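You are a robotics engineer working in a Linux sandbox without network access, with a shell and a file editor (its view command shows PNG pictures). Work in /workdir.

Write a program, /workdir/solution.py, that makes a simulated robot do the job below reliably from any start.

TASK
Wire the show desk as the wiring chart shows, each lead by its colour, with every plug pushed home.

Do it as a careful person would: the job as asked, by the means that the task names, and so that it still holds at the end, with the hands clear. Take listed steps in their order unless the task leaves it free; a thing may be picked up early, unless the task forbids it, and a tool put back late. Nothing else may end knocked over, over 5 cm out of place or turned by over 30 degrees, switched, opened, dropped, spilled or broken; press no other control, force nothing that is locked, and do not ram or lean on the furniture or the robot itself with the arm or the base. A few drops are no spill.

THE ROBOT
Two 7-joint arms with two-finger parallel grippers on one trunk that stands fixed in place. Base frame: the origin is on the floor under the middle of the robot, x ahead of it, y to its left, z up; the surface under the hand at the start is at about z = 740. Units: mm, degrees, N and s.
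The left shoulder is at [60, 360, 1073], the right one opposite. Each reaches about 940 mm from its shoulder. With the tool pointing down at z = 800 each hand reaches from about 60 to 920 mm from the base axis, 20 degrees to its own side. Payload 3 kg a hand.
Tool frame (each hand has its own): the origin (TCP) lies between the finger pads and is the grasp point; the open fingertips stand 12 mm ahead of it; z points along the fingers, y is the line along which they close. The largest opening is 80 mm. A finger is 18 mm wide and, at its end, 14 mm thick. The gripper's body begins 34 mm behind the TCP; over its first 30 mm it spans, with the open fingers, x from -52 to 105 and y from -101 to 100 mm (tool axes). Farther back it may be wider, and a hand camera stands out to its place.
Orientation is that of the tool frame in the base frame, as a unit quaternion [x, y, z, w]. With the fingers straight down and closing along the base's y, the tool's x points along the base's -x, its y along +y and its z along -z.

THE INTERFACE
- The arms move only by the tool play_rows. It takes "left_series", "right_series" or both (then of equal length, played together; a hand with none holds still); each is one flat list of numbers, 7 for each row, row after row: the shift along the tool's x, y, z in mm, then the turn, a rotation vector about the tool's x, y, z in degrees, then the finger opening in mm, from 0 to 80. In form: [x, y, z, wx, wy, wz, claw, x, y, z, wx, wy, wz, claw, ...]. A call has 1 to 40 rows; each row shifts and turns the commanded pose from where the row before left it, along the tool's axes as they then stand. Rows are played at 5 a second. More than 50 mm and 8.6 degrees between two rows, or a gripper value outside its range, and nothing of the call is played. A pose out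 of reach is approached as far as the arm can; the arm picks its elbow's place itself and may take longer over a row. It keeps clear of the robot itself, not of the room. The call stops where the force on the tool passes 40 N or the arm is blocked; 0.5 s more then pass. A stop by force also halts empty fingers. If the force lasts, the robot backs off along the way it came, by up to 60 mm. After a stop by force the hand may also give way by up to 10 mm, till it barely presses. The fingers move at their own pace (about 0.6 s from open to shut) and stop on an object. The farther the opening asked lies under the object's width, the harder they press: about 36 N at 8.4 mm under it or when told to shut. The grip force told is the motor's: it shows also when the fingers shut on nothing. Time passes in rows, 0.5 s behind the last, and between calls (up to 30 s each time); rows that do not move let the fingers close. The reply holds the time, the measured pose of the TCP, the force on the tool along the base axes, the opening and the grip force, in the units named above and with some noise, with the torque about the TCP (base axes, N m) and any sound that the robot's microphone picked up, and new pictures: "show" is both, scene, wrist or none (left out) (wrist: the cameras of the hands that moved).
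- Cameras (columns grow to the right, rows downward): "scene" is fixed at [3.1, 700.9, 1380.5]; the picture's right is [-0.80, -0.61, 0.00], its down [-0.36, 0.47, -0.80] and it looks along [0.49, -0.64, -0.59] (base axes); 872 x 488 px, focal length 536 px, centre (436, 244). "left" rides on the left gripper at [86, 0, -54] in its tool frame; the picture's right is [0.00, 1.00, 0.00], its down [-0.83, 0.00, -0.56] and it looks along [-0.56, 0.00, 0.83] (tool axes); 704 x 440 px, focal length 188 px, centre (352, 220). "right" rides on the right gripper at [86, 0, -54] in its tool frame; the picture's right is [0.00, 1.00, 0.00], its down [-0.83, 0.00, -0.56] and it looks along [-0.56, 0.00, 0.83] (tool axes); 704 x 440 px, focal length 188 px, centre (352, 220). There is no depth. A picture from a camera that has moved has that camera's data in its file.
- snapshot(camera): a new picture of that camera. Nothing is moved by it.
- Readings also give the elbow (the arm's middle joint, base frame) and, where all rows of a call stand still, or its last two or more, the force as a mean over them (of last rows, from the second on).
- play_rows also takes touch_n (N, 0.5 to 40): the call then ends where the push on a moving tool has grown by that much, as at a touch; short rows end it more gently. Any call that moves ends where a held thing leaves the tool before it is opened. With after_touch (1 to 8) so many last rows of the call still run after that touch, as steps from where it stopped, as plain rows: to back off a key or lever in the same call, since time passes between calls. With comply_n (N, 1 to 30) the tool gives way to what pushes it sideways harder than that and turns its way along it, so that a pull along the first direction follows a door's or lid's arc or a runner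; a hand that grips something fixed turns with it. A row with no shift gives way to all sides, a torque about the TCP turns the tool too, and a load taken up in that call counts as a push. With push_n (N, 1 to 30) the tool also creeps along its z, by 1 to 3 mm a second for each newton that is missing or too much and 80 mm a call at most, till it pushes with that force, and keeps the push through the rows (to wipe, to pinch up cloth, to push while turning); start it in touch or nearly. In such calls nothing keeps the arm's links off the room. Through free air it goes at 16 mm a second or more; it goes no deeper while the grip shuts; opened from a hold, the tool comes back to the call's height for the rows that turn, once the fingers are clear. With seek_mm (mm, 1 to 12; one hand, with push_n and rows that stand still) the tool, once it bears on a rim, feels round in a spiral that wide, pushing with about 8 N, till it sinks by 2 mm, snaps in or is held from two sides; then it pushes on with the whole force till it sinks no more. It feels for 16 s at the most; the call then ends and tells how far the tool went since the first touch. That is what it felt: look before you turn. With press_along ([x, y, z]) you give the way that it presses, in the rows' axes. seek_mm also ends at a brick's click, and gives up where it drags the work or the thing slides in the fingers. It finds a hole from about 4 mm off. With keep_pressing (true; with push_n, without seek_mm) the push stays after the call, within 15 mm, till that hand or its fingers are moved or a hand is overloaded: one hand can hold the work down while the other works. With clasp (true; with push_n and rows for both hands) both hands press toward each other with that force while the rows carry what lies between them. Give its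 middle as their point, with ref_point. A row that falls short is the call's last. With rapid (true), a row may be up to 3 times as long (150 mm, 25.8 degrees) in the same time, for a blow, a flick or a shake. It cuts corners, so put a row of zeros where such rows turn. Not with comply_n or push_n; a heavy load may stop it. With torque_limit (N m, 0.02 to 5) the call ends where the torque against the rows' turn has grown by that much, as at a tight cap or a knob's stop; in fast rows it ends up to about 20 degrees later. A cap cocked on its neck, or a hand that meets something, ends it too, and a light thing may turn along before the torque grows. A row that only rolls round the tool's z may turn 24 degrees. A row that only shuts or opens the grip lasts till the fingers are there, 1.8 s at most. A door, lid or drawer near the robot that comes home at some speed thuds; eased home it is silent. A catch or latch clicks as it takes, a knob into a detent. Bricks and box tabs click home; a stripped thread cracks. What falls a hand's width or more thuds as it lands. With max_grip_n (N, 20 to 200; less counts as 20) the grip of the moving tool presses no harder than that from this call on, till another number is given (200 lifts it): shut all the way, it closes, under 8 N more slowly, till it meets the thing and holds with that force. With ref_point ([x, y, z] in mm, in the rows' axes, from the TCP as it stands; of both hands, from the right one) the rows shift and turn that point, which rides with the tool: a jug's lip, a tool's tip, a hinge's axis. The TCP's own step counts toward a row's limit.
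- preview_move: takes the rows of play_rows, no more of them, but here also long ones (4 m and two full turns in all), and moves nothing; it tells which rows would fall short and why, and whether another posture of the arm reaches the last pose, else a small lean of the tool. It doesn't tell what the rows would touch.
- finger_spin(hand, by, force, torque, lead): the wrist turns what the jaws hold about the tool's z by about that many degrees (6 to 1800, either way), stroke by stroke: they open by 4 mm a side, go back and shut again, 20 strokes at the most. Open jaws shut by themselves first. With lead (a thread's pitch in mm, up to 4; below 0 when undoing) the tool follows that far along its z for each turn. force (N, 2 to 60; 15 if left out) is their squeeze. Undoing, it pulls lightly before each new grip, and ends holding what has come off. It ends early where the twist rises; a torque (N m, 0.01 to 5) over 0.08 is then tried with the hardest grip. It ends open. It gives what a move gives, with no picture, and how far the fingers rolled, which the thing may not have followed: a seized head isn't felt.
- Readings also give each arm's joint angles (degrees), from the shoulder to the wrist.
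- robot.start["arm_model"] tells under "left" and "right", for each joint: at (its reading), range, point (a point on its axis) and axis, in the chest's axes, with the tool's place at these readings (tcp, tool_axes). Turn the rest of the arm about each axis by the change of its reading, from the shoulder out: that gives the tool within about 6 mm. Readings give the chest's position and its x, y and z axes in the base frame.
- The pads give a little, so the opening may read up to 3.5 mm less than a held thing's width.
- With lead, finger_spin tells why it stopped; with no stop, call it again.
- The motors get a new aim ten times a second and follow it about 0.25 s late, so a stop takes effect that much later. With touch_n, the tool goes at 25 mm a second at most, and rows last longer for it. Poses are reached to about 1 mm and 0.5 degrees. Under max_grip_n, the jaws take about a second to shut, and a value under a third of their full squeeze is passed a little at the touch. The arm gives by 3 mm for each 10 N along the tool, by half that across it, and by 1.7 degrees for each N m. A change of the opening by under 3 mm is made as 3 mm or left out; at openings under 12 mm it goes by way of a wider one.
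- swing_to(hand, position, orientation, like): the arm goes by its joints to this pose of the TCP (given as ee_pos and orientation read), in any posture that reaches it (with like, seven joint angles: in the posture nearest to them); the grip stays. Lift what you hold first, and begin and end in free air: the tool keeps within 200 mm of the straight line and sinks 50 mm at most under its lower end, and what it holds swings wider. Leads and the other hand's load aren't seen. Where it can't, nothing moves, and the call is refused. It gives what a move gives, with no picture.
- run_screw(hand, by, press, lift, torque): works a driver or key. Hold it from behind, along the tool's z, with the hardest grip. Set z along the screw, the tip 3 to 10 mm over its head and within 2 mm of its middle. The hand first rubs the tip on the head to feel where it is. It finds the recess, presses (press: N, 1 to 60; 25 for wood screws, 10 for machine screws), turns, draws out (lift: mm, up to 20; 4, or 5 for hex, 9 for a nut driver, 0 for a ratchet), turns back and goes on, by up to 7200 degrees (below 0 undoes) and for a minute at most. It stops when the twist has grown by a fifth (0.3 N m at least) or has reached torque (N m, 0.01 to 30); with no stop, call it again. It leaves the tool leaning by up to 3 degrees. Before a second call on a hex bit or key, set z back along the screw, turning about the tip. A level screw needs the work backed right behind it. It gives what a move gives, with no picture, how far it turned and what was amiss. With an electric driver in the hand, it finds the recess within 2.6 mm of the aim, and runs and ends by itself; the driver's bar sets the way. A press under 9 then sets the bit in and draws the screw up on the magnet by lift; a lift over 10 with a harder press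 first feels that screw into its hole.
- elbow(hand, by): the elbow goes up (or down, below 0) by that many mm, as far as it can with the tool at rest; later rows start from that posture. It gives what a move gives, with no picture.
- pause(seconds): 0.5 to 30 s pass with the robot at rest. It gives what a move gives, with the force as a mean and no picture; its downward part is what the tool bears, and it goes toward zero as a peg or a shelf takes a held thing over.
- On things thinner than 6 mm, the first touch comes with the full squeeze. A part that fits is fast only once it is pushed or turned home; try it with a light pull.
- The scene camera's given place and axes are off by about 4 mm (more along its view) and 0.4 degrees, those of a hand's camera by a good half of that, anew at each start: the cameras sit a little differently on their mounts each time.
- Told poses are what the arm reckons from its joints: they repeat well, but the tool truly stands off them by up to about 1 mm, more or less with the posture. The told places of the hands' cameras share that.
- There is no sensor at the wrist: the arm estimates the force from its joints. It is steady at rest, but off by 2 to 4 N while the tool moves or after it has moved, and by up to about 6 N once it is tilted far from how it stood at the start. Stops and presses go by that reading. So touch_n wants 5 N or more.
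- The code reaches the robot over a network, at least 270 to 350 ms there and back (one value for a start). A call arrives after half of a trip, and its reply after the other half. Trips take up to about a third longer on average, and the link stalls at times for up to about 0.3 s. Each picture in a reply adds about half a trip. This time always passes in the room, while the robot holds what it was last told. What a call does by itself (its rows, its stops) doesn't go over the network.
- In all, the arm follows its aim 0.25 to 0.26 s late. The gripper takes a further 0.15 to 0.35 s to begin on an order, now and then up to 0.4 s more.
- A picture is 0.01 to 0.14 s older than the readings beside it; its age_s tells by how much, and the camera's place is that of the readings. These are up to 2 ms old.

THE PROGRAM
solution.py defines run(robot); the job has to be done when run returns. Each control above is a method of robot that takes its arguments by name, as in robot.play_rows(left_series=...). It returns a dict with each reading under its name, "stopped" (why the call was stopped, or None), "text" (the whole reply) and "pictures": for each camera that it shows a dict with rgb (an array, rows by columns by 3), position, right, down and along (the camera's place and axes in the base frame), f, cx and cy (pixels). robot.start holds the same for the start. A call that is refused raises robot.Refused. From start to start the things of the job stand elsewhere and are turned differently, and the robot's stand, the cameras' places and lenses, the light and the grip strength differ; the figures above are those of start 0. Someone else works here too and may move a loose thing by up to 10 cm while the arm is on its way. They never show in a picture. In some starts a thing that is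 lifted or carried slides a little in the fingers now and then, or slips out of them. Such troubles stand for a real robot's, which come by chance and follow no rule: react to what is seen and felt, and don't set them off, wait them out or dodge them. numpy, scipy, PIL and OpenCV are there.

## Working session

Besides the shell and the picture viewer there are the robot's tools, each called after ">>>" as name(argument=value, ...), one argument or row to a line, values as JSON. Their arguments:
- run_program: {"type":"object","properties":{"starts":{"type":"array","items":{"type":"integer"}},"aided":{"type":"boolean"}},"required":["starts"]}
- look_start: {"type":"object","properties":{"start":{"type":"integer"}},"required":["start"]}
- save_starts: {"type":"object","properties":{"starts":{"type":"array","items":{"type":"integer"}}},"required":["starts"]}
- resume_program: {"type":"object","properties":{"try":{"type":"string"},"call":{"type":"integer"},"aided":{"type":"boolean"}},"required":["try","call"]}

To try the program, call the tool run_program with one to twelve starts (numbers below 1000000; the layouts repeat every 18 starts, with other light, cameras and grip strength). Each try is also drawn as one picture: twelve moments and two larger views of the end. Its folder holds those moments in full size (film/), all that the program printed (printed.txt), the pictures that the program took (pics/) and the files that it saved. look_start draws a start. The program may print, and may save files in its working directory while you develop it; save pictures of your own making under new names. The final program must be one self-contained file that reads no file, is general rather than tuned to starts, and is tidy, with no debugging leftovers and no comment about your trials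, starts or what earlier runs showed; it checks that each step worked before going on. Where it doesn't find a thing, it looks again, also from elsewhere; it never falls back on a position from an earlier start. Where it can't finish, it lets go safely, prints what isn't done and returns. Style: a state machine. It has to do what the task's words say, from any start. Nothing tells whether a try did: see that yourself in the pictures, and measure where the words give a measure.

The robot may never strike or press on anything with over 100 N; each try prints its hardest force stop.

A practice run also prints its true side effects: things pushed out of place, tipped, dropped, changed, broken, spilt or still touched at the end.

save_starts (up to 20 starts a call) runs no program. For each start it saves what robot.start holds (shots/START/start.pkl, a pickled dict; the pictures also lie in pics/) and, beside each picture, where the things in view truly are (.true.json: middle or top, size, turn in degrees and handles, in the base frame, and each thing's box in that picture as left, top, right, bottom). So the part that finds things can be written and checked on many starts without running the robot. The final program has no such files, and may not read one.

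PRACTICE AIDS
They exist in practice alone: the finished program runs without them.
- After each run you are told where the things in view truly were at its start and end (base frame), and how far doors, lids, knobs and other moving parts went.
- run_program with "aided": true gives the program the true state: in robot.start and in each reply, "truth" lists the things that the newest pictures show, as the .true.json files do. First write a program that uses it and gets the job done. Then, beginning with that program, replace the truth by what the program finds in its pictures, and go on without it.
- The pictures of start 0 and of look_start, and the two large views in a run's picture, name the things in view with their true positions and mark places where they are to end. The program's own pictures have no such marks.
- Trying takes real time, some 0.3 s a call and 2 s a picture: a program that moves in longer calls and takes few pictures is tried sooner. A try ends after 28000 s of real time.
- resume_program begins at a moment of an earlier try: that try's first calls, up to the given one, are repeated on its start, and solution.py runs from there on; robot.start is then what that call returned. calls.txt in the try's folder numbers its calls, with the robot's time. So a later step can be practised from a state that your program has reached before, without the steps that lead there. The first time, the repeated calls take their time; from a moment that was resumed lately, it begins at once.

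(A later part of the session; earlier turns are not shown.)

```bash
cd /workdir && cat src/e_cords.py src/f_grasp.py
```

```text
# ---------------------------------------------------------------------------------- the cords

class Area:
    """The part of the table before the devices that one arm looks after, as a grid."""
    cell = 2.0

    def __init__(self, side):
        self.xs = np.arange(-330.0, -7.0, self.cell)
        self.ys = np.arange(-340.0, 340.0, self.cell) + 220.0 * side

    def grid(self, z):
        return np.stack(np.broadcast_arrays(self.xs[:, None], self.ys, z), axis=-1)

    def cells(self, points):
        """The (column, row) places of these points in the grid."""
        return (points[..., [1, 0]] - [self.ys[0], self.xs[0]]) / self.cell

    def tally(self, points, values):
        """For each cell, the sum of the values of the points in it and next to it."""
        sums = np.zeros((len(self.xs), len(self.ys)))
        np.add.at(sums, tuple(np.round(self.cells(points)).astype(int).T[::-1]), values)
        return ndimage.convolve(sums, disc(3), mode='constant')


def without_specks(mask):
    parts, _ = ndimage.label(ndimage.binary_dilation(mask))
    return mask & (np.bincount(parts.ravel(), mask.ravel()) >= 18)[parts]


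def lead_pixels(view, colour):
    """The pixels of this colour; for black, thin dark lines too."""
    mask = view.paint.masks[colour]
    if colour == 'black':
        light = view.paint.rgb.max(axis=2)
        mask = mask | view.open & (light < 0.62 * cv2.morphologyEx(light, cv2.MORPH_CLOSE, disc(9)))
    return mask


def colour_codes(view, points):
    """One bit for each colour that the view shows at a point, and the top bit where it can't see."""
    image = np.where(view.open, 0, 128).astype(np.uint8)
    for bit, colour in enumerate(COLOURS):
        image |= cv2.dilate(lead_pixels(view, colour).astype(np.uint8), disc(3)) << bit
    pixels = view.project(points)
    return ndimage.map_coordinates(image, [pixels[..., 1], pixels[..., 0]], order=0, cval=128)


def best_depths(views, colour, points):
    """Those of the points at which the views agree best on this colour, along each line of sight."""
    pixels, shown = [view.project(points) for view in views], []
    for view, at in zip(views, pixels):
        soft = cv2.GaussianBlur(lead_pixels(view, colour).astype(np.float32), (0, 0), 1.3)
        shown.append(pixel_values(soft / np.maximum(cv2.dilate(soft, disc(7)), 0.3), at))
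    score = np.maximum(shown, 0.3).mean(axis=0) - 0.015 * np.sqrt(points[:, 2])
    keep = score > np.where(points[:, 0] < -240, 0.3, 0.5)
    for view, at, seen in zip(views, pixels, shown):
        best = np.zeros(view.grey.shape, np.float32)
        index = tuple(np.clip(np.round(at[:, ::-1]).astype(int), 0, np.array(best.shape) - 1).T)
        np.maximum.at(best, index, score)
        keep &= (seen < 0.5) | (score > cv2.dilate(best, disc(3))[index] - 0.06)
    return points[keep]


class Cords:
    """Where each lead lies or hangs, as a map of its colour's cells and their heights."""

    def __init__(self, views, area):
        self.area = area
        space = np.stack([area.grid(z) for z in np.arange(CORD_RADIUS, 90.0, 2.5)])
        space = space[space[..., 2] < SOCKET_HEIGHT + 6 - 0.55 * space[..., 0]]
        codes = [colour_codes(view, space) for view in views]
        possible = np.all(codes, axis=0)
        space, codes = space[possible], [code[possible] for code in codes]
        needed = np.where((space[:, 2] == CORD_RADIUS) & (space[:, 0] < -240), 1, 2)
        self.points, self.maps = {}, {}
        for bit, colour in enumerate(COLOURS):
            points = best_depths(views, colour, space[sum(code >> bit & 1 for code in codes) >= needed])
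            count, total = (area.tally(points, values) for values in (1.0, points[:, 2]))
            height = total / np.maximum(count, 1)
            self.maps[colour] = without_specks(count > 0)
            self.points[colour] = area.grid(np.where(height < 4.5, CORD_RADIUS, height))[self.maps[colour]]

    def trace(self, plug, length):
        """Follows the cord from this plug's boot; returns poses 5 mm apart that face along it."""
        ridge = ndimage.gaussian_filter(self.maps[plug.colour].astype(np.float32), 1.0)
        covered = np.any(list(self.maps.values()), axis=0)
        gain = np.maximum(np.minimum(ridge / 0.3, 1) + 0.5 * ridge, 0.5 * covered) - 0.5
        bends = np.arange(-32.0, 33.0, 8.0)
        paths = np.array([[[*plug.pose.out([-BODY / 2 - BOOT, 0, 0])[:2], plug.pose.yaw + 180]]])
        scores, best = np.zeros(1), (0.0, [])
        for _ in range(int(length / 5)):
            steps = (paths[:, -1:] + box([0], [0], bends)).reshape(-1, 3)
            steps += 5 * heading(steps[:, 2])
            totals = (scores[:, None] - (bends / 45) ** 2).ravel() + pixel_values(gain, self.area.cells(steps))
            order = np.argsort(-totals)
            _, distinct = np.unique(np.round(steps[order] / [2, 2, 16]), axis=0, return_index=True)
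            keep = order[np.sort(distinct)[:80]]
            paths, scores = np.hstack([paths[keep // len(bends)], steps[keep, None]]), totals[keep]
            if scores[0] > best[0]:
                best = (scores[0], paths[0, 1:])
        return [level(x, y, 0, yaw) for x, y, yaw in best[1]]

    def far_end(self, plug):
        """A guess at the plug at the other end of this one's cord; None if little of the cord shows."""
        path = self.trace(plug, CORD_LENGTH + BOOT + BODY)
        if len(path) < 20:
            return None
        return Plug(plug.colour, path[-1].nudged([-BODY / 2, 0, plug.kind.height / 2, 0, 0, 0]))

    def drop_shadows(self, plugs):
        """Shadows look black, too: puts the cord that runs from these plugs in place of the black points."""
        dark, cord = self.points['black'], [np.zeros((0, 3))]
        for path in filter(None, (self.trace(plug, CORD_LENGTH) for plug in plugs)):
            near = np.array([np.hypot(*(dark - step.p)[:, :2].T) < 3 for step in path])
            seen = np.flatnonzero(near.any(axis=1))
            if len(seen):
                heights = np.interp(range(len(path)), seen, [dark[near[k], 2].mean() for k in seen])
                cord += [step.out(box([0], [-2.5, 2.5], [z])) for step, z in zip(path, heights)]
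        self.points['black'] = np.vstack(cord)

    def around(self, plug, tail=30.0):
        """For each colour, its points without this plug itself and the first stretch of its cord."""
        kind, half = plug.kind, BODY / 2
        own = self.points[plug.colour]
        x, y, _ = plug.pose.into(own).T
        keep = outside(x, y, -half - BOOT, half, kind.width / 2) > 7
        for step in self.trace(plug, tail):
            keep &= np.hypot(*(own - step.p)[:, :2].T) > 7
        return {**self.points, plug.colour: own[keep]}


def guess_cord(first, second, bend_y):
    """The likely run of a cord between two plug poses: a V with its bend at this y.

    Returns its points, and how unsure each is.
    """
    a, b = (pose.out([[-BODY / 2 - BOOT, 0, 0], [-BODY / 2 - BOOT - 10, 0, 0]]) for pose in (first, second))
    bends = box(min(a[1, 0], b[1, 0]) - np.arange(0.0, 220.0, 4.0), [bend_y], [0])
    lengths = np.linalg.norm(bends - a[1], axis=1) + np.linalg.norm(bends - b[1], axis=1)
    corners = np.vstack([a, bends[np.abs(lengths - CORD_LENGTH).argmin()], b[::-1]])
    run = np.append(0, np.cumsum(np.linalg.norm(np.diff(corners, axis=0), axis=1)))
    along = np.linspace(0, run[-1], 81)
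    points = np.column_stack([np.interp(along, run, corners[:, k]) for k in range(3)])
    sag = np.maximum(first.p[2] - 0.3 * along, second.p[2] - 0.3 * along[::-1])
    points[:, 2] = np.maximum(sag, CORD_RADIUS)
    return points, 2.0 + 0.06 * np.minimum(along, along[::-1])


# ---------------------------------------------------------------------------------- grasps

PAD, FINGER, FINGERTIP = 9.0, 14.0, 12.0    # a finger's half width, its thickness, its end past the TCP
TILT, GRIP_BACK = 8.0, 3.0                  # the usual grasp: the TCP lies this far behind a body's middle
ON_THE_TABLE, OVER_A_CORD = 1.2, 5.4        # heights of the fingertips
CORD_GAP = 12.0                             # the opening for a cord

NOTHING = np.zeros((0, 3))
HAND_POINTS = np.vstack([
    box([-21, 21], np.linspace(-102, 102, 35), [-34]),
    box([-26, 26], np.linspace(-102, 102, 35), [-50, -90]),
    box([-52], [-30, 0, 30], [-47, -80]),
    box([70, 105], [-16, 16], [-35, -50]),
])


@dataclass
class Grasp:
    tool: Pose
    gap: float
    cost: float = 0.0
    path: tuple = ()                # for a tug: the tool's poses as it draws the cord along


def reach_down(point, yaw, tilt=TILT, tips=ON_THE_TABLE):
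    """The tool over this point, with its fingertips at the height tips."""
    c, s, _ = heading(tilt)
    return tool_at(point[0], point[1], tips + FINGERTIP * c + PAD * abs(s), yaw, tilt)


def usual_grasp(plug):
    return reach_down(plug.pose.out([-GRIP_BACK, 0, 0]), plug.pose.yaw)


def hand_room(tool, gap):
    """The least distance of the hand from the devices and from what stands on them or out of them."""
    fingers = tool.out(box([-PAD, PAD], np.array([-1, 1]) * (gap / 2 + FINGER), [-8, FINGERTIP]))
    x, _, z = tool.out(HAND_POINTS).T
    steps = ((-BODY - BOOT, SOCKET_HEIGHT + 5), (0.0, DEVICE_HEIGHT + 3), (42.0, DEVICE_HEIGHT + 100))
    return min(-fingers[:, 0].max(), *(np.maximum(front - x, z - top).min() for front, top in steps))


def finger_room(tool, gap, points, thickness=FINGER):
    """How far these points stay from the fingers and the space between them, all the way down."""
    x, y, z = level(*tool.out([0, 0, FINGERTIP]), facing(tool)).into(points).T
    z = z + PAD * abs(tool.R[2, 0])
    slant = np.clip(z, 0, None) * np.tan(np.radians(tool.pitch))
    room = outside(x, y, np.minimum(slant, 0) - PAD, np.maximum(slant, 0) + PAD,
                   gap / 2 + thickness + np.clip(z - 22, 0, 17))
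    return room[z > -CORD_RADIUS - 0.5].min(initial=np.inf)


def within(points, place, distance):
    """Those of the points that lie this near to the place, seen from above."""
    return points[np.hypot(*(points - place)[:, :2].T) < distance]


def over_plug(plug, points):
    """How far each point lies outside the plug's body and tip, seen from above."""
    x, y, _ = plug.pose.into(points).T
    return np.minimum(outside(x, y, -BODY / 2, BODY / 2, plug.kind.width / 2),
                      outside(x, y, 0, BODY / 2 + plug.kind.tip, 3.5))


def hindrance(plug, points, blur=2.0):
    """How likely things at these points are to bar the fingers from this plug, from 0 to 1."""
    x, y, _ = plug.pose.into(points).T
    beside = expit(-outside(x, y, -BODY / 2, 7, plug.kind.width / 2 + 20) / blur)
    over = expit(-(over_plug(plug, points) + 1) / blur)
    return np.maximum(over, beside * np.where(points[:, 2] > 8, 1.0, 0.3)).max(initial=0.0)


def plan_grasp(arm, plug, cords=NOTHING, solids=NOTHING):
    """The best way to take this plug and nothing else, clear of the cords and solids; or None."""
    kind = plug.kind
    cords, solids = within(cords, plug.pose.p, 70), within(solids, plug.pose.p, 70)
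    if (over_plug(plug, cords[cords[:, 2] > plug.pose.p[2] - 2]) < -1).any():
        return None
    shallow = 0.4 if kind.round else 0.3
    choices = ([(skew, abs(skew) / 60) for skew in range(-30, 31, 6)],
               [(TILT, 0.0), (12.0, 0.05), (16.0, 0.12), (0.0, 0.15), (-20.0, 0.6)],
               [(GRIP_BACK, 0.0), (7.0, 0.1), (0.0, 0.1)],
               # the fingertips may stay above a cord that lies flat, or press down one that hangs
               [((ON_THE_TABLE, FINGER), 0.0), ((OVER_A_CORD, FINGER), shallow), ((OVER_A_CORD, 2.0), shallow + 0.2)],
               [(9.0, 0.0), (5.5, 0.08)])
    options = sorted((sum(cost for _, cost in option), *(value for value, _ in option))
                     for option in itertools.product(*choices))
    for cost, skew, tilt, back, (tips, thickness), slack in options:
        if cost > 0.8:
            break
        c, s, _ = heading(abs(skew))
        gap = (kind.width + 2 * PAD * s) / c + slack
        tips = max(tips, plug.pose.p[2] - kind.height / 2)
        tool = reach_down(plug.pose.out([-back, 0, 0]), plug.pose.yaw + skew, tilt, tips)
        if (finger_room(tool, gap, cords, thickness) > 0.5 and finger_room(tool, gap, solids) > 2
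                and hand_room(tool, gap) > 4 and arm.reaches(tool)):
            return Grasp(tool, gap, cost)
    return None


def cord_holds(end, cords, solids):
    """The grasps in which the fingers could take this end's cord, each with the cord's length from there to the plug."""
    boot, half = BODY / 2 + BOOT, CORD_LENGTH / 2
    near = [end.pose.nudged([-boot - 2, 0, 0, 0, 0, 0]), *cords.trace(end.plug, half + 10)]
    far = cords.trace(end.partner.plug, half - 10) if end.partner.plug else []
    spots = [(spot, boot + 5 * k) for k, spot in enumerate(near)]
    spots += [(spot, boot + CORD_LENGTH - 5 * k) for k, spot in enumerate(far, 1)]
    own = np.array([[*spot.p[:2], CORD_RADIUS, length] for spot, length in spots])
    others = np.vstack([points for colour, points in cords.points.items() if colour != end.colour])
    solids = np.vstack([solids, end.plug.top()])
    for spot, length in spots[::2]:
        close = within(np.vstack([others, own[np.abs(own[:, 3] - length) > 40, :3]]), spot.p, 60)
        flat, holds = close[close[:, 2] < 8], []
        for skew in (0, -18, 18, -36, 36):
            tool, gap = reach_down(spot.p, wrap(spot.yaw + skew, 180.0)), CORD_GAP + abs(skew) / 2.7
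            if length < CORD_LENGTH - 80 and hand_room(tool, gap) > 5 and finger_room(tool, gap, solids) > 2:
                risk = (0.6 * (finger_room(tool, gap, close) < 0.5) + 0.7 * (finger_room(tool, gap, flat) < -0.5)
                        + 1.0 * (finger_room(tool, gap, close, 1.0) < 0))
                holds.append(Grasp(tool, gap, risk + abs(skew) / 200 + 0.5 * len(within(end.tugged, spot.p, 12))))
        if holds:
            yield min(holds, key=lambda hold: hold.cost), length


def drawn_along(plug, spot, length, angle, distance):
    """How the hand and the plug move when the cord is drawn from a spot, at an angle to the line from the plug.

    Returns a pair of motions for each quarter of the way.  The plug trails like a cart, once the
    cord is taut.
    """
    link = (spot - plug.pose.p)[:2]
    span, way = np.linalg.norm(link), heading(bearing(link) + angle)
    motions = []
    for gone in np.linspace(0, distance, 5)[1:]:
        taut = max(gone - 0.8 * max(length - span, 0), 0)
        swing = angle - 2 * np.degrees(np.arctan(np.tan(np.radians(angle) / 2) * np.exp(-taut / span)))
        motions.append([level(*spot + along * way, swing) @ level(*-spot) for along in (gone, taut)])
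    return motions


def plan_tug(end, cords, solids):
    """How to draw a plug that can't be gripped to a free place by its cord; or None."""
    arm, plug = end.arm, end.plug
    others = within(np.vstack([*cords.around(plug, 170).values(), solids]), plug.pose.p, 220)
    aloft = np.vstack([points[points[:, 2] > 12] for points in cords.points.values()])
    options = []
    for hold, length in cord_holds(end, cords, solids):
        widest = 160 if length < 50 else 80         # close behind the plug, the cord is stiff enough to push
        for angle, distance in itertools.product(range(-widest, widest + 1, 20), (35, 55, 80, 110, 150)):
            motions = drawn_along(plug, hold.tool.p, length, angle, distance)
            hand, drawn = motions[-1][0].out(hold.tool.p), Plug(plug.colour, motions[-1][1] @ plug.pose)
            slack = CORD_LENGTH + 2 * (BODY / 2 + BOOT) - length - np.linalg.norm(hand - end.partner.pose.p)
            moved = np.linalg.norm(drawn.pose.p - plug.pose.p)
            if hand[0] > -280 and abs(hand[1]) < 470 and slack > 25 and moved > 20 and drawn.pose.p[0] < -60:
                cost = hold.cost + distance / 800 + length / 600 + (drawn.pose.yaw / 110) ** 2
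                cost += 0.7 * hindrance(drawn, within(others, drawn.pose.p, 70), 5.0)
                options.append((cost + 0.5 * (hand_room(usual_grasp(drawn), 30) < 12), hold, motions))
    best = None
    for cost, hold, motions in sorted(options, key=lambda option: option[0]):
        if best and cost > best.cost:
            break
        for tilt, about in itertools.product((TILT, -10.0, -25.0), (0, 180)):
            tool = reach_down(hold.tool.p, facing(hold.tool) + about, tilt)
            path = tuple((hand @ tool).shifted([0, 0, 7.0]) for hand, _ in motions)
            if all(arm.reaches(pose) and hand_room(pose, hold.gap) > 5 and finger_room(pose, CORD_GAP, solids) > 2
                   for pose in (tool, *path)):
                cost += 0.3 * any(finger_room(pose, 5.0, aloft) < 0 for pose in path)
                cost += 0.05 * sum((over_plug(Plug(plug.colour, motion @ plug.pose), others) < 0).any()
                                   for _, motion in motions)
                if best is None or cost < best.cost:
                    best = Grasp(tool, hold.gap, cost, path)
                break
    return best
```

```bash
cd /workdir && cat src/g_order.py src/m_arm.py; cat exp_roll.py; cat dbg_job.py
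```

```text
# ---------------------------------------------------------------------------------- the order

@dataclass(eq=False)
class End:
    """A socket that the chart wants filled, and the plug that is meant for it."""
    colour: str
    name: str
    arm: 'Arm'
    y: float
    plug: Plug = None               # as last seen
    partner: 'End' = None
    home: bool = False
    tries: int = 0
    doubted: bool = False           # the last close look didn't bear the survey out
    missed: bool = False            # the last grasp failed
    tugged: np.ndarray = field(default_factory=NOTHING.copy)    # where its cord has been taken

    @property
    def seat(self):
        """The pose of a plug that is home."""
        return level(-BODY / 2, self.y, SOCKET_HEIGHT)

    @property
    def pose(self):
        return self.plug.pose if self.plug else self.seat

    @property
    def in_socket(self):
        return self.plug is not None and np.linalg.norm(self.plug.pose.p - self.seat.p) < 12

    def dragged(self):
        """The likely pose of this end's plug once its partner has gone home first."""
        side = np.sign(self.partner.y - self.y)
        forward, sideways, _ = self.partner.seat.p - self.partner.pose.p
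        push = forward * np.clip(0.25 - side * sideways / 300, 0.03, 0.7)
        swing = np.clip(0.2 * side * sideways + 0.4 * max(forward - 70, 0), 0, 60)
        return level(*self.pose.p + [push, -0.6 * side * push, 0], self.pose.yaw - side * swing)


class Planner:
    """Weighs the orders in which the loose plugs could go in by how many get covered or dragged on the way."""

    def __init__(self, ends, loose, cords):
        self.ends, self.loose, self.cords = ends, loose, cords
        self.around = {end: cords[end.arm].around(end.plug) for end in loose}
        self.grasps = {end: plan_grasp(end.arm, end.plug, np.vstack(list(self.around[end].values())), self.solids(end))
                       if end.plug.match else None for end in loose}

    def solids(self, end):
        """The points of all plugs but this end's, with the first stretch of cord of those in sockets."""
        others = [other for other in self.ends if other.plug and other is not end]
        stub = box(-BODY / 2 - BOOT - np.arange(4, 21, 4), [-3, 3], [0])
        return np.vstack([NOTHING, *(other.plug.top() for other in others),
                          *(other.pose.out(stub) for other in others if other.in_socket)])

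    def bend(self, end, poses):
        """The y of a lead's bend once its ends are at these poses."""
        pair = (end, end.partner)
        points = self.cords[end.arm].points[end.colour]
        if all(poses[e].p[2] == SOCKET_HEIGHT or e.home for e in pair) or not len(points):
            return np.mean([poses[e].p[1] for e in pair])
        far = sum(np.linalg.norm(points - e.pose.p, axis=1) for e in pair)
        y = points[np.abs(far - min(far.max(), CORD_LENGTH + 30)).argmin(), 1]
        for e in pair:
            forward, sideways, _ = poses[e].p - e.pose.p
            y += 0.5 * sideways + 0.3 * forward * np.sign(e.y - e.partner.y)
        return y

    def risks(self, colour, seated):
        """How much this lead hinders each loose plug, once these of its ends have gone home."""
        pair = [end for end in self.ends if end.colour == colour]
        poses = {end: end.seat if end in seated else end.dragged() if seated and not end.home else end.pose
                 for end in pair}
        tops = {end: Plug(colour, poses[end]).top() for end in pair}
        if seated:
            cord, blur = guess_cord(*poses.values(), self.bend(pair[0], poses))
        risks = []
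        for end in self.loose:
            plug = Plug(end.colour, poses.get(end, end.pose))
            if seated:
                far = np.linalg.norm(cord - plug.pose.p, axis=1) > 70 if end in pair else slice(None)
                risk = hindrance(plug, cord[far], blur[far])
            else:
                risk = hindrance(plug, self.around[end][colour])
            risk = max(risk, hindrance(plug, np.vstack([tops[other] for other in pair if other is not end])))
            if end in pair and end not in seated:
                grasp = plan_grasp(end.arm, plug)
                risk += (grasp.cost if grasp else 1.0) + (plug.pose.p[0] - end.pose.p[0]) / 100
            risks.append(risk)
        return np.array(risks)

    def costs(self):
        """For each loose end, the cost of the best order that begins with it."""
        sets, bits = np.arange(1 << len(self.loose)), np.arange(len(self.loose))[:, None]
        done = sets >> bits & 1
        step = np.zeros(done.shape)
        for colour in COLOURS:
            own = [k for k, end in enumerate(self.loose) if end.colour == colour]
            for state in itertools.product((0, 1), repeat=len(own)):
                seated = [self.loose[k] for k, flag in zip(own, state) if flag]
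                step[:, (done[own].T == state).all(axis=1)] += self.risks(colour, seated)[:, None]
        step[:, 0] = [grasp.cost if grasp else 1.0 for grasp in self.grasps.values()]
        step = np.minimum(step, 1.0) * (1 + 0.05 * done.sum(axis=0))
        for k, other in enumerate(self.loose):
            # A lead with one end in is easily dragged by its neighbours, and a plug near the panels under them.
            half = done[self.loose.index(other.partner)] if other.partner in self.loose else other.partner.home
            harm = (0.6 * half + 0.15 * np.exp(min(other.pose.p[0] + 40, 0) / 30)) * (1 - done[k])
            step[[end.arm is other.arm and end.colour != other.colour for end in self.loose]] += harm
        to_go = np.zeros(len(sets))
        for _ in self.loose:
            total = np.where(done, np.inf, step + to_go[sets | 1 << bits])
            to_go = np.append(total.min(axis=0)[:-1], 0.0)
        return dict(zip(self.loose, total[:, 0]))

    def ranking(self, arm):
        """The loose ends, best first.  The arm that is at work goes on where it is all the same."""
        costs = self.costs() if self.loose else {}
        return sorted(costs, key=lambda end: (not end.in_socket, costs[end] + 0.05 * (end.arm is not arm) + 0.1 * end.tries))

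    def free_spot(self, end, place):
        """A pose on the table near this place where this end's plug can be laid down and gripped again."""
        points = np.vstack([self.solids(end), *(points for colour, points in self.around[end].items() if colour != end.colour)])
        spots = [level(x, place[1] + y, end.plug.kind.height / 2) for x in range(-70, -171, -25) for y in range(-100, 101, 20)]
        return min(spots, key=lambda spot: hindrance(Plug(end.colour, spot), points) + np.linalg.norm(spot.p - place) / 500
                   + (np.linalg.norm(spot.p - end.partner.pose.p) > 0.8 * CORD_LENGTH))

# ---------------------------------------------------------------------------------- the arms

SHOULDER = np.array([60.0, 360.0, 1073.0])      # the left one, in the base frame
HOVER_Z, CARRY_Z, TRAVEL_Z, SURVEY_Z = 63.0, 75.0, 140.0, 160.0     # heights of the TCP
UPRIGHT = [0.0, 0.0, 0.0, 130.0, 0.0, 60.0, 0.0]    # joint angles with the elbow over the shoulder


class Arm:
    """One arm: its last reading, the pose it was last told, and moves to poses in its frame."""

    def __init__(self, robot, name):
        self.robot, self.name = robot, name
        self.side = 1 if name == 'left' else -1
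        self.frame = level(0, 0, TABLE_HEIGHT)      # the desk frame as this arm reckons it
        self.mount = np.zeros(6)                    # the error of its camera's mount
        self._note(robot.start)
        self.aim, self.grip = self.pose, min(self.gap, 80.0)

    def _note(self, reply):
        self.reply = reply
        self.pose = self.frame.inverse() @ Pose(np.array(reply[self.name + '_ee_pos'], float),
                                                Rotation.from_quat(reply[self.name + '_orientation']).as_matrix())
        self.gap = float(reply[self.name + '_finger_gap'])

    def _arrive(self, reply, end):
        """Notes the reply to a move that was to lead to the pose end; True if nothing stopped it."""
        self._note(reply)
        shift, angle = self.off_by(end)
        self.aim = self.pose if reply['stopped'] or shift > 2.5 or angle > 1.0 else end
        return not reply['stopped']

    def shift_frame(self, origin):
        """Takes this pose as the origin of the desk frame from now on."""
        self.frame = self.frame @ origin
        self.pose, self.aim = origin.inverse() @ self.pose, origin.inverse() @ self.aim

    def off_by(self, pose):
        """How far the tool stands from this pose, in mm and in degrees."""
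        return (np.linalg.norm(pose.p - self.pose.p),
                np.degrees(Rotation.from_matrix(pose.R.T @ self.pose.R).magnitude()))

    def corrected(self, pose):
        """The aim that brings the tool to this nearby pose, given how far it stands off its aim now."""
        return pose.shifted(self.aim.p - self.pose.p)

    def reaches(self, tool):
        """Whether the arm can go down to this pose and up again without folding or twisting too far."""
        x, y, z = (self.frame @ tool.at_height(CARRY_Z)).out([0, 0, -207]) - SHOULDER * [1, self.side, 1]
        return np.hypot(np.hypot(x, y) - 88, z) > 225 and abs(wrap(facing(tool) - 0.5 * bearing([x, y]))) < 115

    def play(self, rows, end, **options):
        """Plays rows that lead to the pose end; True if nothing stopped them."""
        series = {self.name + '_series': [float(x) for row in rows for x in row]}
        return self._arrive(self.robot.play_rows(**series, **options), end)

    def swing(self, pose):
        """Goes through free air by the joints, since straight moves let the elbow drift aside."""
        goal = self.frame @ pose
        try:
            reply = self.robot.swing_to(hand=self.name, position=goal.p.tolist(), like=UPRIGHT,
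                                        orientation=Rotation.from_matrix(goal.R).as_quat().tolist())
        except self.robot.Refused:
            return self.move(pose)
        return self._arrive(reply, pose)

    def move(self, *poses, grip=None, step=40.0, rest=0, look=False, **options):
        """Goes through these poses in straight lines; True if nothing stopped it."""
        self.grip = self.grip if grip is None else float(np.clip(grip, 0, 80))
        rows, ends, here = [], [], self.aim
        for pose in poses:
            spin = Rotation.from_matrix(here.R.T @ pose.R).as_rotvec(degrees=True)
            count = int(np.ceil(max(np.linalg.norm(pose.p - here.p) / step, np.linalg.norm(spin) / 7, 1)))
            shift = (pose.p - here.p) / count
            for _ in range(count):
                change = np.concatenate([shift @ here.R, spin / count])
                here = here.nudged(change)
                rows.append([*change, self.grip])
                ends.append(here)
        for _ in range(max(rest, int(look))):
            rows.append([0.0] * 6 + [self.grip])
            ends.append(here)
        for first in range(0, len(rows), 40):
            last = min(first + 40, len(rows))
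            if look and last == len(rows):
                options['show'] = 'wrist'
            if not self.play(rows[first:last], ends[last - 1], **options):
                return False
        return True

    def feel(self, *poses, force=9.0, **options):
        """Goes slowly through these poses and stops at a touch; True if there was none."""
        return self.move(*poses, step=10.0, touch_n=force, **options)

    def view(self):
        """The picture of this hand's camera as it stands now."""
        picture = (self.reply.get('pictures') or {}).get(self.name)
        if picture is None:
            picture = self.robot.snapshot(camera=self.name)['pictures'][self.name]
        return View(picture, self.frame, self.pose, self.gap, self.mount)

    def look(self, pose):
        """The picture from this pose, with the fingers out of the way."""
        self.swing(pose)
        self.move(pose, grip=80, look=True)
        return self.view()

    def rise(self, z):
        """Goes straight up to at least this height."""
        if self.aim.p[2] < z:
            self.move(self.aim.at_height(z), step=20.0)

    def park(self):
        rest = tool_at(-120.0, 370.0 * self.side, 300.0)
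        if self.off_by(rest)[0] > 10:
            self.rise(SURVEY_Z)
            self.swing(rest)
def _tr(self):
    return [(t['centre'][:2],t['foot_top_z'][1],t['yaw']) for t in self.arm.reply.get('truth',[]) if 'green plug' in t['name']]
def _exp(self):
    arm=self.arm; self.searches=2; self.survey(); _log('truth',_tr(self))
    G=[e for e in self.ends if e.colour=='green']
    def take():
        e=self.end=max(G,key=lambda e:e.pose.p[1]); pl=e.plug
        self.grasp=Grasp(reach_down(pl.pose.out([-3,0,0]),pl.pose.yaw),24.0)
        self.hover(); ok=self.close(); _log('take',pl.pose.p,round(pl.pose.yaw),ok,arm.gap)
        self.held=arm.pose.inverse()@level(*pl.pose.p[:2],8,facing(arm.pose))
    spot=level(-150,430,8,10)
    for k,(back,d) in enumerate([(45,9),(45,9),(45,-9),(45,-9),(45,-12),(60,12),(60,-12),(38,12),(38,-12)]):
        take(); tool=spot@self.held.inverse()
        arm.move(arm.aim.shifted([0,0,10]),tool.shifted([0,0,10]),step=20.)
        arm.feel(tool); side=heading(spot.yaw+90)
        arm.move(grip=24,rest=3); arm.move(tool.shifted([0,0,28]),step=10.)
        t0=reach_down(spot.out([-back,-d/4,0]),spot.yaw,0,2.2)
        arm.move(t0.shifted([0,0,20]),grip=0,rest=4)
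        arm.move(t0,step=5.,rest=2); _log(' press',arm.pose.p[2]-12,arm.reply['left_force'])
        arm.move(t0.shifted(side*d),step=2.,look=True); _log(' rolled',arm.pose.p-t0.p,arm.reply['left_force'],_tr(self)); arm.view()
        arm.rise(90); self.searches=2; self.survey(); _log(k,back,d,_tr(self))
    return None
Job.exp=_exp; START[0]='exp'

def _log(*a):
    with open('log.txt','a') as f: f.write(' '.join(str(x) for x in a)+'\n')
np.set_printoptions(precision=1,suppress=True,linewidth=200)
_play0=Arm._arrive
def _play(self,reply,end):
    ok=_play0(self,reply,end)
    extra=[l for l in self.reply['text'].split('\n') if l.startswith(('heard','the ','stopped')) ]
    extra=[e.replace('the commanded pose is now the measured one','').replace('tool went since the first touch','').replace('it sank and bears again, or is held from two sides','sank')[:130] for e in extra]
    if extra: _log('     !',self.reply['time_s'],self.pose.p,'F',self.reply[self.name+'_force'],'gap',self.gap,extra)
    elif self.off_by(end)[0]>3 or self.off_by(end)[1]>2: _log('     ! short',self.reply['time_s'],self.pose.p,np.array(self.off_by(end)))
    return ok
Arm._arrive=_play
_note0=Arm._note
def _note(self,reply):
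    _note0(self,reply)
    with open('joints.txt','a') as f: f.write(f"{reply['time_s']} {self.name[0]} {TAG[0].split(' ')[0]} {np.array(reply[self.name+'_ee_pos']).round()} t{-self.pose.pitch:.0f} y{facing(self.pose):.0f} q {np.array(reply[self.name+'_joint angles']).round()} e {np.array(reply[self.name+'_elbow']).round()}\n".replace('. ',' ').replace('.]',']'))
Arm._note=_note
_fit0=fit_plug
def fit_plug(views,colour,guess,freedom,*a,**k):
    r=_fit0(views,colour,guess,freedom,*a,**k)
    d=guess.inverse()@r.pose
    if freedom is IN_HAND or freedom is UNDER_HAND:
        _log('     fit','hand' if freedom is IN_HAND else 'hover',d.p,Rotation.from_matrix(d.R).as_rotvec(degrees=True),'m %.2f'%r.match,'v',NV[0]-1)
    if freedom is IN_SOCKET: SEAT.append(f'{colour[:3]}{d.p[0]:+.1f}/{r.match:.2f}/{body_share(views,r):.2f}')
    return r
SEAT=[]
def _nm(e): return ('K' if e.colour=='black' else e.colour[0].upper())+e.name[0]
def _run(self):
    state=self.find_desk; n=0
    while state:
        name=state.__name__; TAG[0]=name+(' '+_nm(self.end) if self.end else ''); t0=_time.process_time()
        state=state(); a=self.arm; n+=1
        s=f"{a.reply['time_s'] if a else 0} {name}"
        if name=='find_chart': s+=f' {self.chart}'
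        if name=='find_sockets': s+=' '+' '.join(f'{x.frame.p} {x.frame.yaw:.2f} {x.mount}' for x in self.arms)+' '+' '.join(f'{_nm(e)}{e.y:.1f}' for e in self.ends)
        if name=='survey':
            s+=f' v{NV[0]-3} '+' '.join(f'{_nm(e)}'+('=' if e.home else f'({e.plug.pose.p[0]:.0f},{e.plug.pose.p[1]:.0f},{e.plug.pose.p[2]:.1f},{e.plug.pose.yaw:.0f},{e.plug.match:.2f})' if e.plug else '?') for e in self.ends if e.arm is a)+' | '+' '.join(SEAT); SEAT.clear()
        if name=='choose' and state in (self.pick,self.tug):
            g=self.grasp; P=self.planner
            s+=f' {_nm(self.end)} try{self.end.tries}'
            if g: s+=f' at {g.tool.p} yaw {wrap(facing(g.tool)):.0f} tilt {-g.tool.pitch:.0f} gap {g.gap:.0f} cost {g.cost:.2f}'+(f' TUG to {g.path[-1].p}' if g.path else '')
            s+=' | '+' '.join(f'{_nm(e)}:'+(f'{x.cost:.1f}' if x else 'X') for e,x in P.grasps.items() if not x or x.cost>0)
        if name in ('pick','push','tug','lay_down'): s+=f' tcp {a.pose.p} yaw {facing(a.pose):.1f} tilt {-a.pose.pitch:.1f} gap {a.gap}'
        if name=='push': s+=f' standoff {self.standoff():.1f}'
        if name in ('survey','choose'): s+=f' cpu {_time.process_time()-t0:.1f}'
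        if not (name in('lift','carry','line_up','let_go') and state.__name__ in ('carry','line_up','push','survey')): _log(s,'->',state.__name__ if state else None)
        if n>330: break
    left=[_nm(e) for e in self.ends if not e.home]
    _log('END',left); print('left:',left)
Job.run=_run
```

```bash
cd /workdir && cat src/d_plug.py; cat dbg_log.py; cat lg.sh lg2.sh mk_resume.py t_plan.py
```

```text
# ---------------------------------------------------------------------------------- the plugs
# A plug's frame has its origin in the middle of the body, x toward the tip and z up.

ON_TABLE = np.array([6.0, 6.0, 2.0, 4.0, 3.0, 12.0])    # how far a fit may stray: shifts, turns
UNDER_HAND = np.array([4.0, 4.0, 0.3, 1.0, 1.0, 6.0])
IN_HAND = np.array([1.0, 0.4, 4.0, 1.0, 8.0, 1.5])
IN_SOCKET = np.array([6.0, 1.0, 1.0, 1.0, 2.0, 2.0])


def rod(radii_at):
    """The rims of a round solid along x, from pairs of x and radius."""
    angles = np.linspace(0, 2 * np.pi, 24, endpoint=False)
    return np.vstack([np.column_stack([np.full(24, x), r * np.cos(angles), r * np.sin(angles)])
                      for x, r in radii_at])


def body_points(kind):
    if kind.round:
        r, x = kind.width / 2, BODY / 2
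        return rod([(-x, r - 0.5), (0.5 - x, r), (x - 0.5, r), (x, r - 0.5)])
    half, bevel = np.array([BODY, kind.width, kind.height]) / 2, 1.3
    return np.vstack([box([-1, 1], [-1, 1], [-1, 1]) * (half - bevel * (1 - axis)) for axis in np.eye(3)])


def tip_points(kind):
    if kind.round:
        return rod([(BODY / 2, 3.2), (BODY / 2 + kind.tip, 3.2)])
    return box([BODY / 2, BODY / 2 + kind.tip], np.array([-1, 1]) * (kind.width / 2 - 2.5),
               np.array([-1, 1]) * (kind.height / 2 - 2.5))


BOOT_POINTS = rod([(-BODY / 2, 3.4), (-BODY / 2 - BOOT, 2.6)])


@dataclass(eq=False)
class Plug:
    colour: str
    pose: Pose
    match: float = 0.0              # the share of its outline that the pictures bear out

    @property
    def kind(self):
        return KINDS[self.colour]

    def top(self):
        """Points all over the top of the body, the boot and the tip."""
        kind, half = self.kind, BODY / 2
        across = np.linspace(-1, 1, 5)
        return self.pose.out(np.vstack([
            box(np.linspace(-half, half, 8), across * kind.width / 2, [kind.height / 2]),
            box(np.arange(-half - BOOT, half + kind.tip + 1, 3), across[::2] * 3.4, [3.4])]))


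def outline_edges(view, colour, pose, span):
    """Points on the outline of a plug at this pose, and where the picture has an edge near each.

    Returns the points in the plug's frame, the outline's normals, the edges' pixels and their
    weights, or None where too little of the outline shows.
    """
    kind, paint = KINDS[colour], view.paint
    body = body_points(kind)
    corners = view.project(pose.out(body)).astype(np.float32)
    hull = cv2.convexHull(corners, returnPoints=False)[:, 0]
    if not 15 < cv2.arcLength(corners[hull], True) < 900:
        return None
    points, normals = [], []
    for a, b in zip(hull, np.roll(hull, -1)):
        du, dv = corners[b] - corners[a]
        length = np.hypot(du, dv)
        count = max(int(round(length / 1.5)), int(length > 0.7))
        points += [body[a] + (body[b] - body[a]) * (k + 0.5) / count for k in range(count)]
        normals += [np.array([dv, -du]) / (length + 1e-9)] * count
    points, normals = np.array(points), np.array(normals)
    pixels = view.project(pose.out(points))
    covers = [view.outline(pose.out(BOOT_POINTS))]
    if colour == 'black':
        covers.append(view.outline(pose.out(tip_points(kind))))
    free = np.array([all(cv2.pointPolygonTest(cover, tuple(map(float, pixel)), True) < -1.5 for cover in covers)
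                     for pixel in pixels + normals])
    hidden = ~view.open | paint.foreign(colour)
    free &= pixel_values(hidden, pixels + 1.5 * normals, 1.0) + pixel_values(hidden, pixels - normals, 1.0) < 0.2
    if free.sum() < 8:
        return None
    points, normals, pixels = points[free], normals[free], pixels[free]
    steps = np.arange(-span - 1, span + 1.01, 0.25)
    profile = pixel_values(paint.strength(colour), pixels[:, None] + steps[:, None] * normals[:, None])
    drop, steps = profile[:, :-8] - profile[:, 8:], steps[4:-4]
    peak = (drop * (1 - 0.3 * (steps / span) ** 2)).argmax(axis=1)
    height = drop[np.arange(len(peak)), peak]
    near = np.clip(drop - 0.7 * height[:, None], 0, None) * (np.abs(steps - steps[peak][:, None]) < 1.6)
    edges = pixels + normals * ((near @ steps) / (near.sum(axis=1) + 1e-9))[:, None]
    return points, normals, edges, np.clip(height / 0.3, 0, 1) * (height > 0.1)


def fit_plug(views, colour, guess, freedom, reach=5.0):
    """Moves a plug from the guessed pose till its outline lies on the pictures' edges."""
    change, match = np.zeros(7), 0.0      # the pose's change, and the outline's swell in pixels
    freedom = np.append(freedom, 0.4)
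    for span in (reach, reach, 3.0, 2.0, 2.0):
        found = [(view, outline_edges(view, colour, guess.nudged(change[:6]), span)) for view in views]
        found = [(view, *edges) for view, edges in found if edges]
        if not found:
            return Plug(colour, guess)
        weight = np.concatenate([edges[-1] for edges in found])

        def misses(x):
            pose = guess.nudged(x[:6])
            return x[6] + np.concatenate([((view.project(pose.out(points)) - edges) * normals).sum(axis=1)
                                          for view, points, normals, edges, _ in found])

        change = least_squares(lambda x: np.concatenate([misses(x) * weight / 0.7, x / freedom]),
                               change, loss='soft_l1', xtol=1e-3, ftol=1e-3, max_nfev=8).x
        match = np.mean(weight * (np.abs(misses(change)) < 1.0))
    return Plug(colour, guess.nudged(change[:6]), match)


def body_share(views, plug):
    """How much of the plug's body shows its colour."""
    inside = box(np.linspace(-11, 11, 7), np.linspace(-1, 1, 3) * (plug.kind.width / 2 - 3), [0])
    return colour_share(views, plug.colour, plug.pose.out(inside), 0.5).mean()


def tail_share(views, plug):
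    """How well the pictures show a cord of the plug's colour behind it and none ahead of it."""
    steps = np.arange(3.0, 28.0, 2.0)
    bends = np.arange(-4, 5)[:, None] * 2.0 * (np.clip(steps - BOOT, 0, None) / 18) ** 1.5
    line = np.stack(np.broadcast_arrays(BODY / 2 + steps, bends, -steps / 12), axis=-1)
    behind, ahead = (colour_share(views, plug.colour, plug.pose.out(line * [way, 1, 1]), 0.5).mean(axis=1).max()
                     for way in (-1, 1))
    return behind - 0.5 * ahead


def plug_template(kind, yaw, cell):
    """Weights for a map seen from above that favour a body with a cord behind it and nothing around it."""
    steps = np.arange(-40.0, 41.0, cell)
    x, y, _ = level(0, 0, 0, yaw).into(box(steps, steps, [0])).T
    parts = ((1.0, outside(x, y, -12, 12, kind.width / 2 - 2)),
             (-0.6, outside(x, np.abs(y) - kind.width / 2 - 4, -12, 12, 0)),
             (0.5, outside(x, y, -37, -17, 0)), (-0.3, outside(x, y, 17, 21, 0)))
    parts = [(weight, np.clip(1 - distance / cell, 0, 1)) for weight, distance in parts]
    return sum(weight * part / part.sum() for weight, part in parts).reshape(len(steps), -1)


def find_plugs(views, colour, area):
    """The loose plugs of this colour in this area of the table, best first."""
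    kind, yaws = KINDS[colour], np.arange(0, 360, 6)
    points = area.grid(kind.height / 2)
    share = colour_share(views, colour, points)
    scores = np.array([cv2.filter2D(share, -1, plug_template(kind, yaw, area.cell)) for yaw in yaws])
    score = scores.max(axis=0)
    peaks = np.argwhere((score > 0.65) & (score == ndimage.maximum_filter(score, int(18 / area.cell))))
    plugs = []
    for row, col in sorted(peaks, key=lambda peak: -score[tuple(peak)])[:7]:
        plug = fit_plug(views, colour, level(*points[row, col], yaws[scores[:, row, col].argmax()]), ON_TABLE)
        reverse = Plug(colour, plug.pose.nudged([0, 0, 0, 0, 0, 180]), plug.match)
        plug = max(plug, reverse, key=lambda way: tail_share(views, way))
        if (plug.match > 0.55 and kind.height / 2 - 3 < plug.pose.p[2] < 24 and plug.pose.p[0] < -10
                and body_share(views, plug) > 0.6 and tail_share(views, plug) > 0.2):
            plugs.append(plug)
    plugs.sort(key=lambda plug: -plug.match)
    return [plug for k, plug in enumerate(plugs)
            if all(outside(*better.pose.into(plug.pose.p)[:2], -BODY, BODY, 0) > 8 for better in plugs[:k])]


import json as _json, sys as _sys, time as _time
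_view0=Arm.view
TAG=['']
def _view(self):
    v=_view0(self)
    cam=self.frame@v.told
    with open('views.jsonl','a') as f:
        f.write(_json.dumps(dict(hand=self.name,tag=TAG[0],t=self.reply['time_s'],cam=cam.p.tolist(),along=cam.R[:,2].tolist(),p=v.tool.p.tolist(),R=v.tool.R.tolist(),gap=v.gap,mount=list(map(float,self.mount)),
            frame=[*self.frame.p.tolist(),self.frame.yaw],truth=[t for t in self.reply.get('truth',[]) if 'plug' in t['name']]))+'\n')
    NV[0]+=1
    return v
NV=[0]; NC=[0]
Arm.view=_view
#!/bin/bash
# compact log: lg.sh run [from to]
grep -v -e 'fit hover' -e 'choose cpu' -e 'find_' runs/$1/log.txt | sed -E -e 's/ cpu [0-9.]*//' -e 's/stopped in row [0-9]+ \((left|right) hand\)//' -e 's/,(1\.00|0\.9[0-9])\)/)/g' -e 's/ \| ([a-z]{3}[-+][0-9.]+\/[0-9.]+\/[0-9.]+ ?)* *->/ ->/' -e 's/ -> (choose|pick|lift|let_go)$//' -e 's/the force on the tool changed by as much as was asked.*/TOUCH/' -e 's/ +/ /g' | awk -v a=${2:-0} -v b=${3:-99999} '{t=($1 ~ /^[0-9.]+$/)?$1:t; if(t>=a && t<=b) print}' | cut -c1-220
#!/bin/bash
# very compact log
./lg.sh "$@" | grep -v -e ' pick tcp.*gap [0-9.]*$' -e "heard: snap" -e 'push tcp.*standoff -\?[01]\.[0-9]$' -e 'fit hand.* m \(1.00\|0.[89]\)' -e 'leant' | sed -E -e 's/ at \[[^]]*\]//' -e 's/ gap [0-9]+ cost 0.00//' -e 's/ tilt 8 / /' -e 's/ survey v/ v/' -e 's/ choose / > /' -e 's/ [A-Z][md]=//g' | cut -c1-180
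# mk_resume.py run time [exp.py]: builds solution.py so that it goes on from the survey that ended at that time
import sys,json,re,os
run,t=sys.argv[1],float(sys.argv[2])
V=[json.loads(l) for l in open(f'runs/{run}/views.jsonl')]; L=open(f'runs/{run}/log.txt').read().split('\n')
arms={h:[(v['frame'],v['mount']) for v in V if v['hand']==h][-1] for h in('left','right')}
sy={n:float(y) for n,y in re.findall(r'([A-Z][md])(-?[0-9.]+)',[l for l in L if 'find_sockets' in l and 'survey' in l][0])}
home=set()
for l in L:
    m=re.match(r'([0-9.]+) (survey|choose|push)',l)
    if not m or float(m.group(1))>t+.01: continue
    if m.group(2)=='survey':
        for n,v in re.findall(r'([A-Z][md])([(=?])',l.split('|')[0]): (home.add if v=='=' else home.discard)(n)
    if m.group(2)=='choose': cur=l.split()[2]
    if m.group(2)=='push' and 'let_go' in l: home.add(cur)
hand=[l.split()[1] for l in open(f'runs/{run}/joints.txt') if float(l.split()[0])<=t+.01][-1]
open('v/resume.py','w').write(f'''
def _restore(self):
    CN=dict(Y='yellow',G='green',R='red',O='orange',K='black',B='blue')
    for a in self.arms:
        fr,mo={arms}[a.name]; a.frame=level(*fr); a.mount=np.array(mo); a._note(self.robot.start); a.aim=a.pose
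    for c in 'YGROKB':
        p=[End(CN[c],n,self.arms[c in 'OKB'],{sy}[c+n[0]]) for n in ('mixer','device')]; p[0].partner,p[1].partner=p[1],p[0]; self.ends+=p
    for e in self.ends:
        if _nm(e) in {sorted(home)}: e.home=True; e.tries=1; e.plug=Plug(e.colour,e.seat)
    self.arm=self.arms[{hand=='r'}]
    return getattr(self,START[0])
START=['survey']
Job.find_desk=_restore
'''+(open(sys.argv[3]).read() if sys.argv[3:] else ''))
os.system('./build.sh dbg v/resume.py')
print([l[:90] for l in open(f'runs/{run}/calls.txt') if f'{t:.1f}' in l],sorted(home),hand)
# offline: rebuild a Job from logged surveys and show the plan.  usage: t_plan.py run leftIdx rightIdx [home ends]
from dev import *
SY=dict(Yd=392,Gd=347,Rd=256,Ym=136,Gm=98,Rm=60,Om=22,Km=-16,Bm=-92,Od=-169,Kd=-259,Bd=-349)
import re
CN=dict(Y='yellow',G='green',R='red',O='orange',K='black',B='blue')
def nm(e): return ('K' if e.colour=='black' else e.colour[0].upper())+e.name[0]
class FakeArm(Arm):
    def __init__(s,name): s.name=name; s.side=1 if name=='left' else -1; s.views=[]
    def off_by(s,p): return 0,0
    def rise(s,z): pass
    def park(s): pass
    def look(s,p): return s.views.pop(0)
def job(run,idxs):
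    V=run_views(run); log=open(f'runs/{run}/log.txt').read()
    sy={n:float(y) for n,y in re.findall(r'([A-Z][md])(-?[0-9.]+)',[l for l in log.split('\n') if 'find_sockets' in l and 'survey' in l][0])}
    J=Job.__new__(Job); J.arms=[FakeArm('left'),FakeArm('right')]; J.ends=[]; J.cords={}; J.fresh=set(); J.arm=None
    for c in 'YGROKB':
        p=[End(CN[c],n,J.arms[c in 'OKB'],sy[c+n[0]]) for n in ('mixer','device')]; p[0].partner,p[1].partner=p[1],p[0]; J.ends+=p
    J.vs={}
    for i in idxs:
        line=[l for l in log.split('\n') if f'survey v{i} ' in l][0]
        a=J.arms[V[i]['hand']=='right']; a.frame=level(*V[i]['frame']); a.views=[mview(m) for m in V[i:i+3]]; J.vs[a]=list(a.views)
        for e in J.ends:
            if nm(e)+'=' in line: e.home=True; e.tries=1
        J.arm=a; J.searches=2; J.survey()
    J.planner=Planner(J.ends,[e for e in J.ends if e.plug and not e.home],J.cords)
    return J
def draw(J,a,gs=(),s=1.5):
    im,f=ortho(J.vs[a],Area(a.side),s=s)
    for e in J.ends:
        if e.arm is a and e.plug and not e.home:
            poly(im,f(e.pose.out([[-14,-8,0],[14,-8,0],[22,0,0],[14,8,0],[-14,8,0]])),(255,255,255))
    for g in gs:
        for sd in (-1,1): poly(im,f(g.tool.out(box([-9,9],sd*(g.gap/2+np.array([0,14])),[12])[[0,1,3,2]])),(255,0,255))
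        if g.path: poly(im,f(np.array([g.tool.p]+[p.p for p in g.path])),(0,255,255),False)
    return im
if __name__=='__main__':
    ims=[]
    for arg in sys.argv[1:]:
        run,idx=arg.split(':'); J=job(run,list(map(int,idx.split(','))))
        t=time.time(); P=J.planner; c=P.costs(); print(arg,' '.join(f"{nm(e)}:{c[e]:.2f}/"+(f"{P.grasps[e].cost:.1f}" if P.grasps[e] else 'X') for e in sorted(c,key=c.get)),'%.1fs'%(time.time()-t))
        for a in J.cords:
            gs=[]
            for e in P.loose:
                if e.arm is a:
                    g=P.grasps[e]
                    if not g:
                        t=time.time(); g=plan_tug(e,J.cords[a],P.solids(e)); print('  tug',nm(e),g and (g.tool.p,g.path[-1].p,round(wrap(facing(g.tool))),round(wrap(facing(g.path[-1]))),round(-g.tool.pitch),round(g.cost,2)),'%.1fs'%(time.time()-t))
                    if g: gs.append(g)
            im=draw(J,a,gs,1.3); cv2.putText(im,arg,(3,12),0,.45,(255,0,255),1); ims.append(im)
    sheet(ims,'v/a.png',2,rot=False)
```

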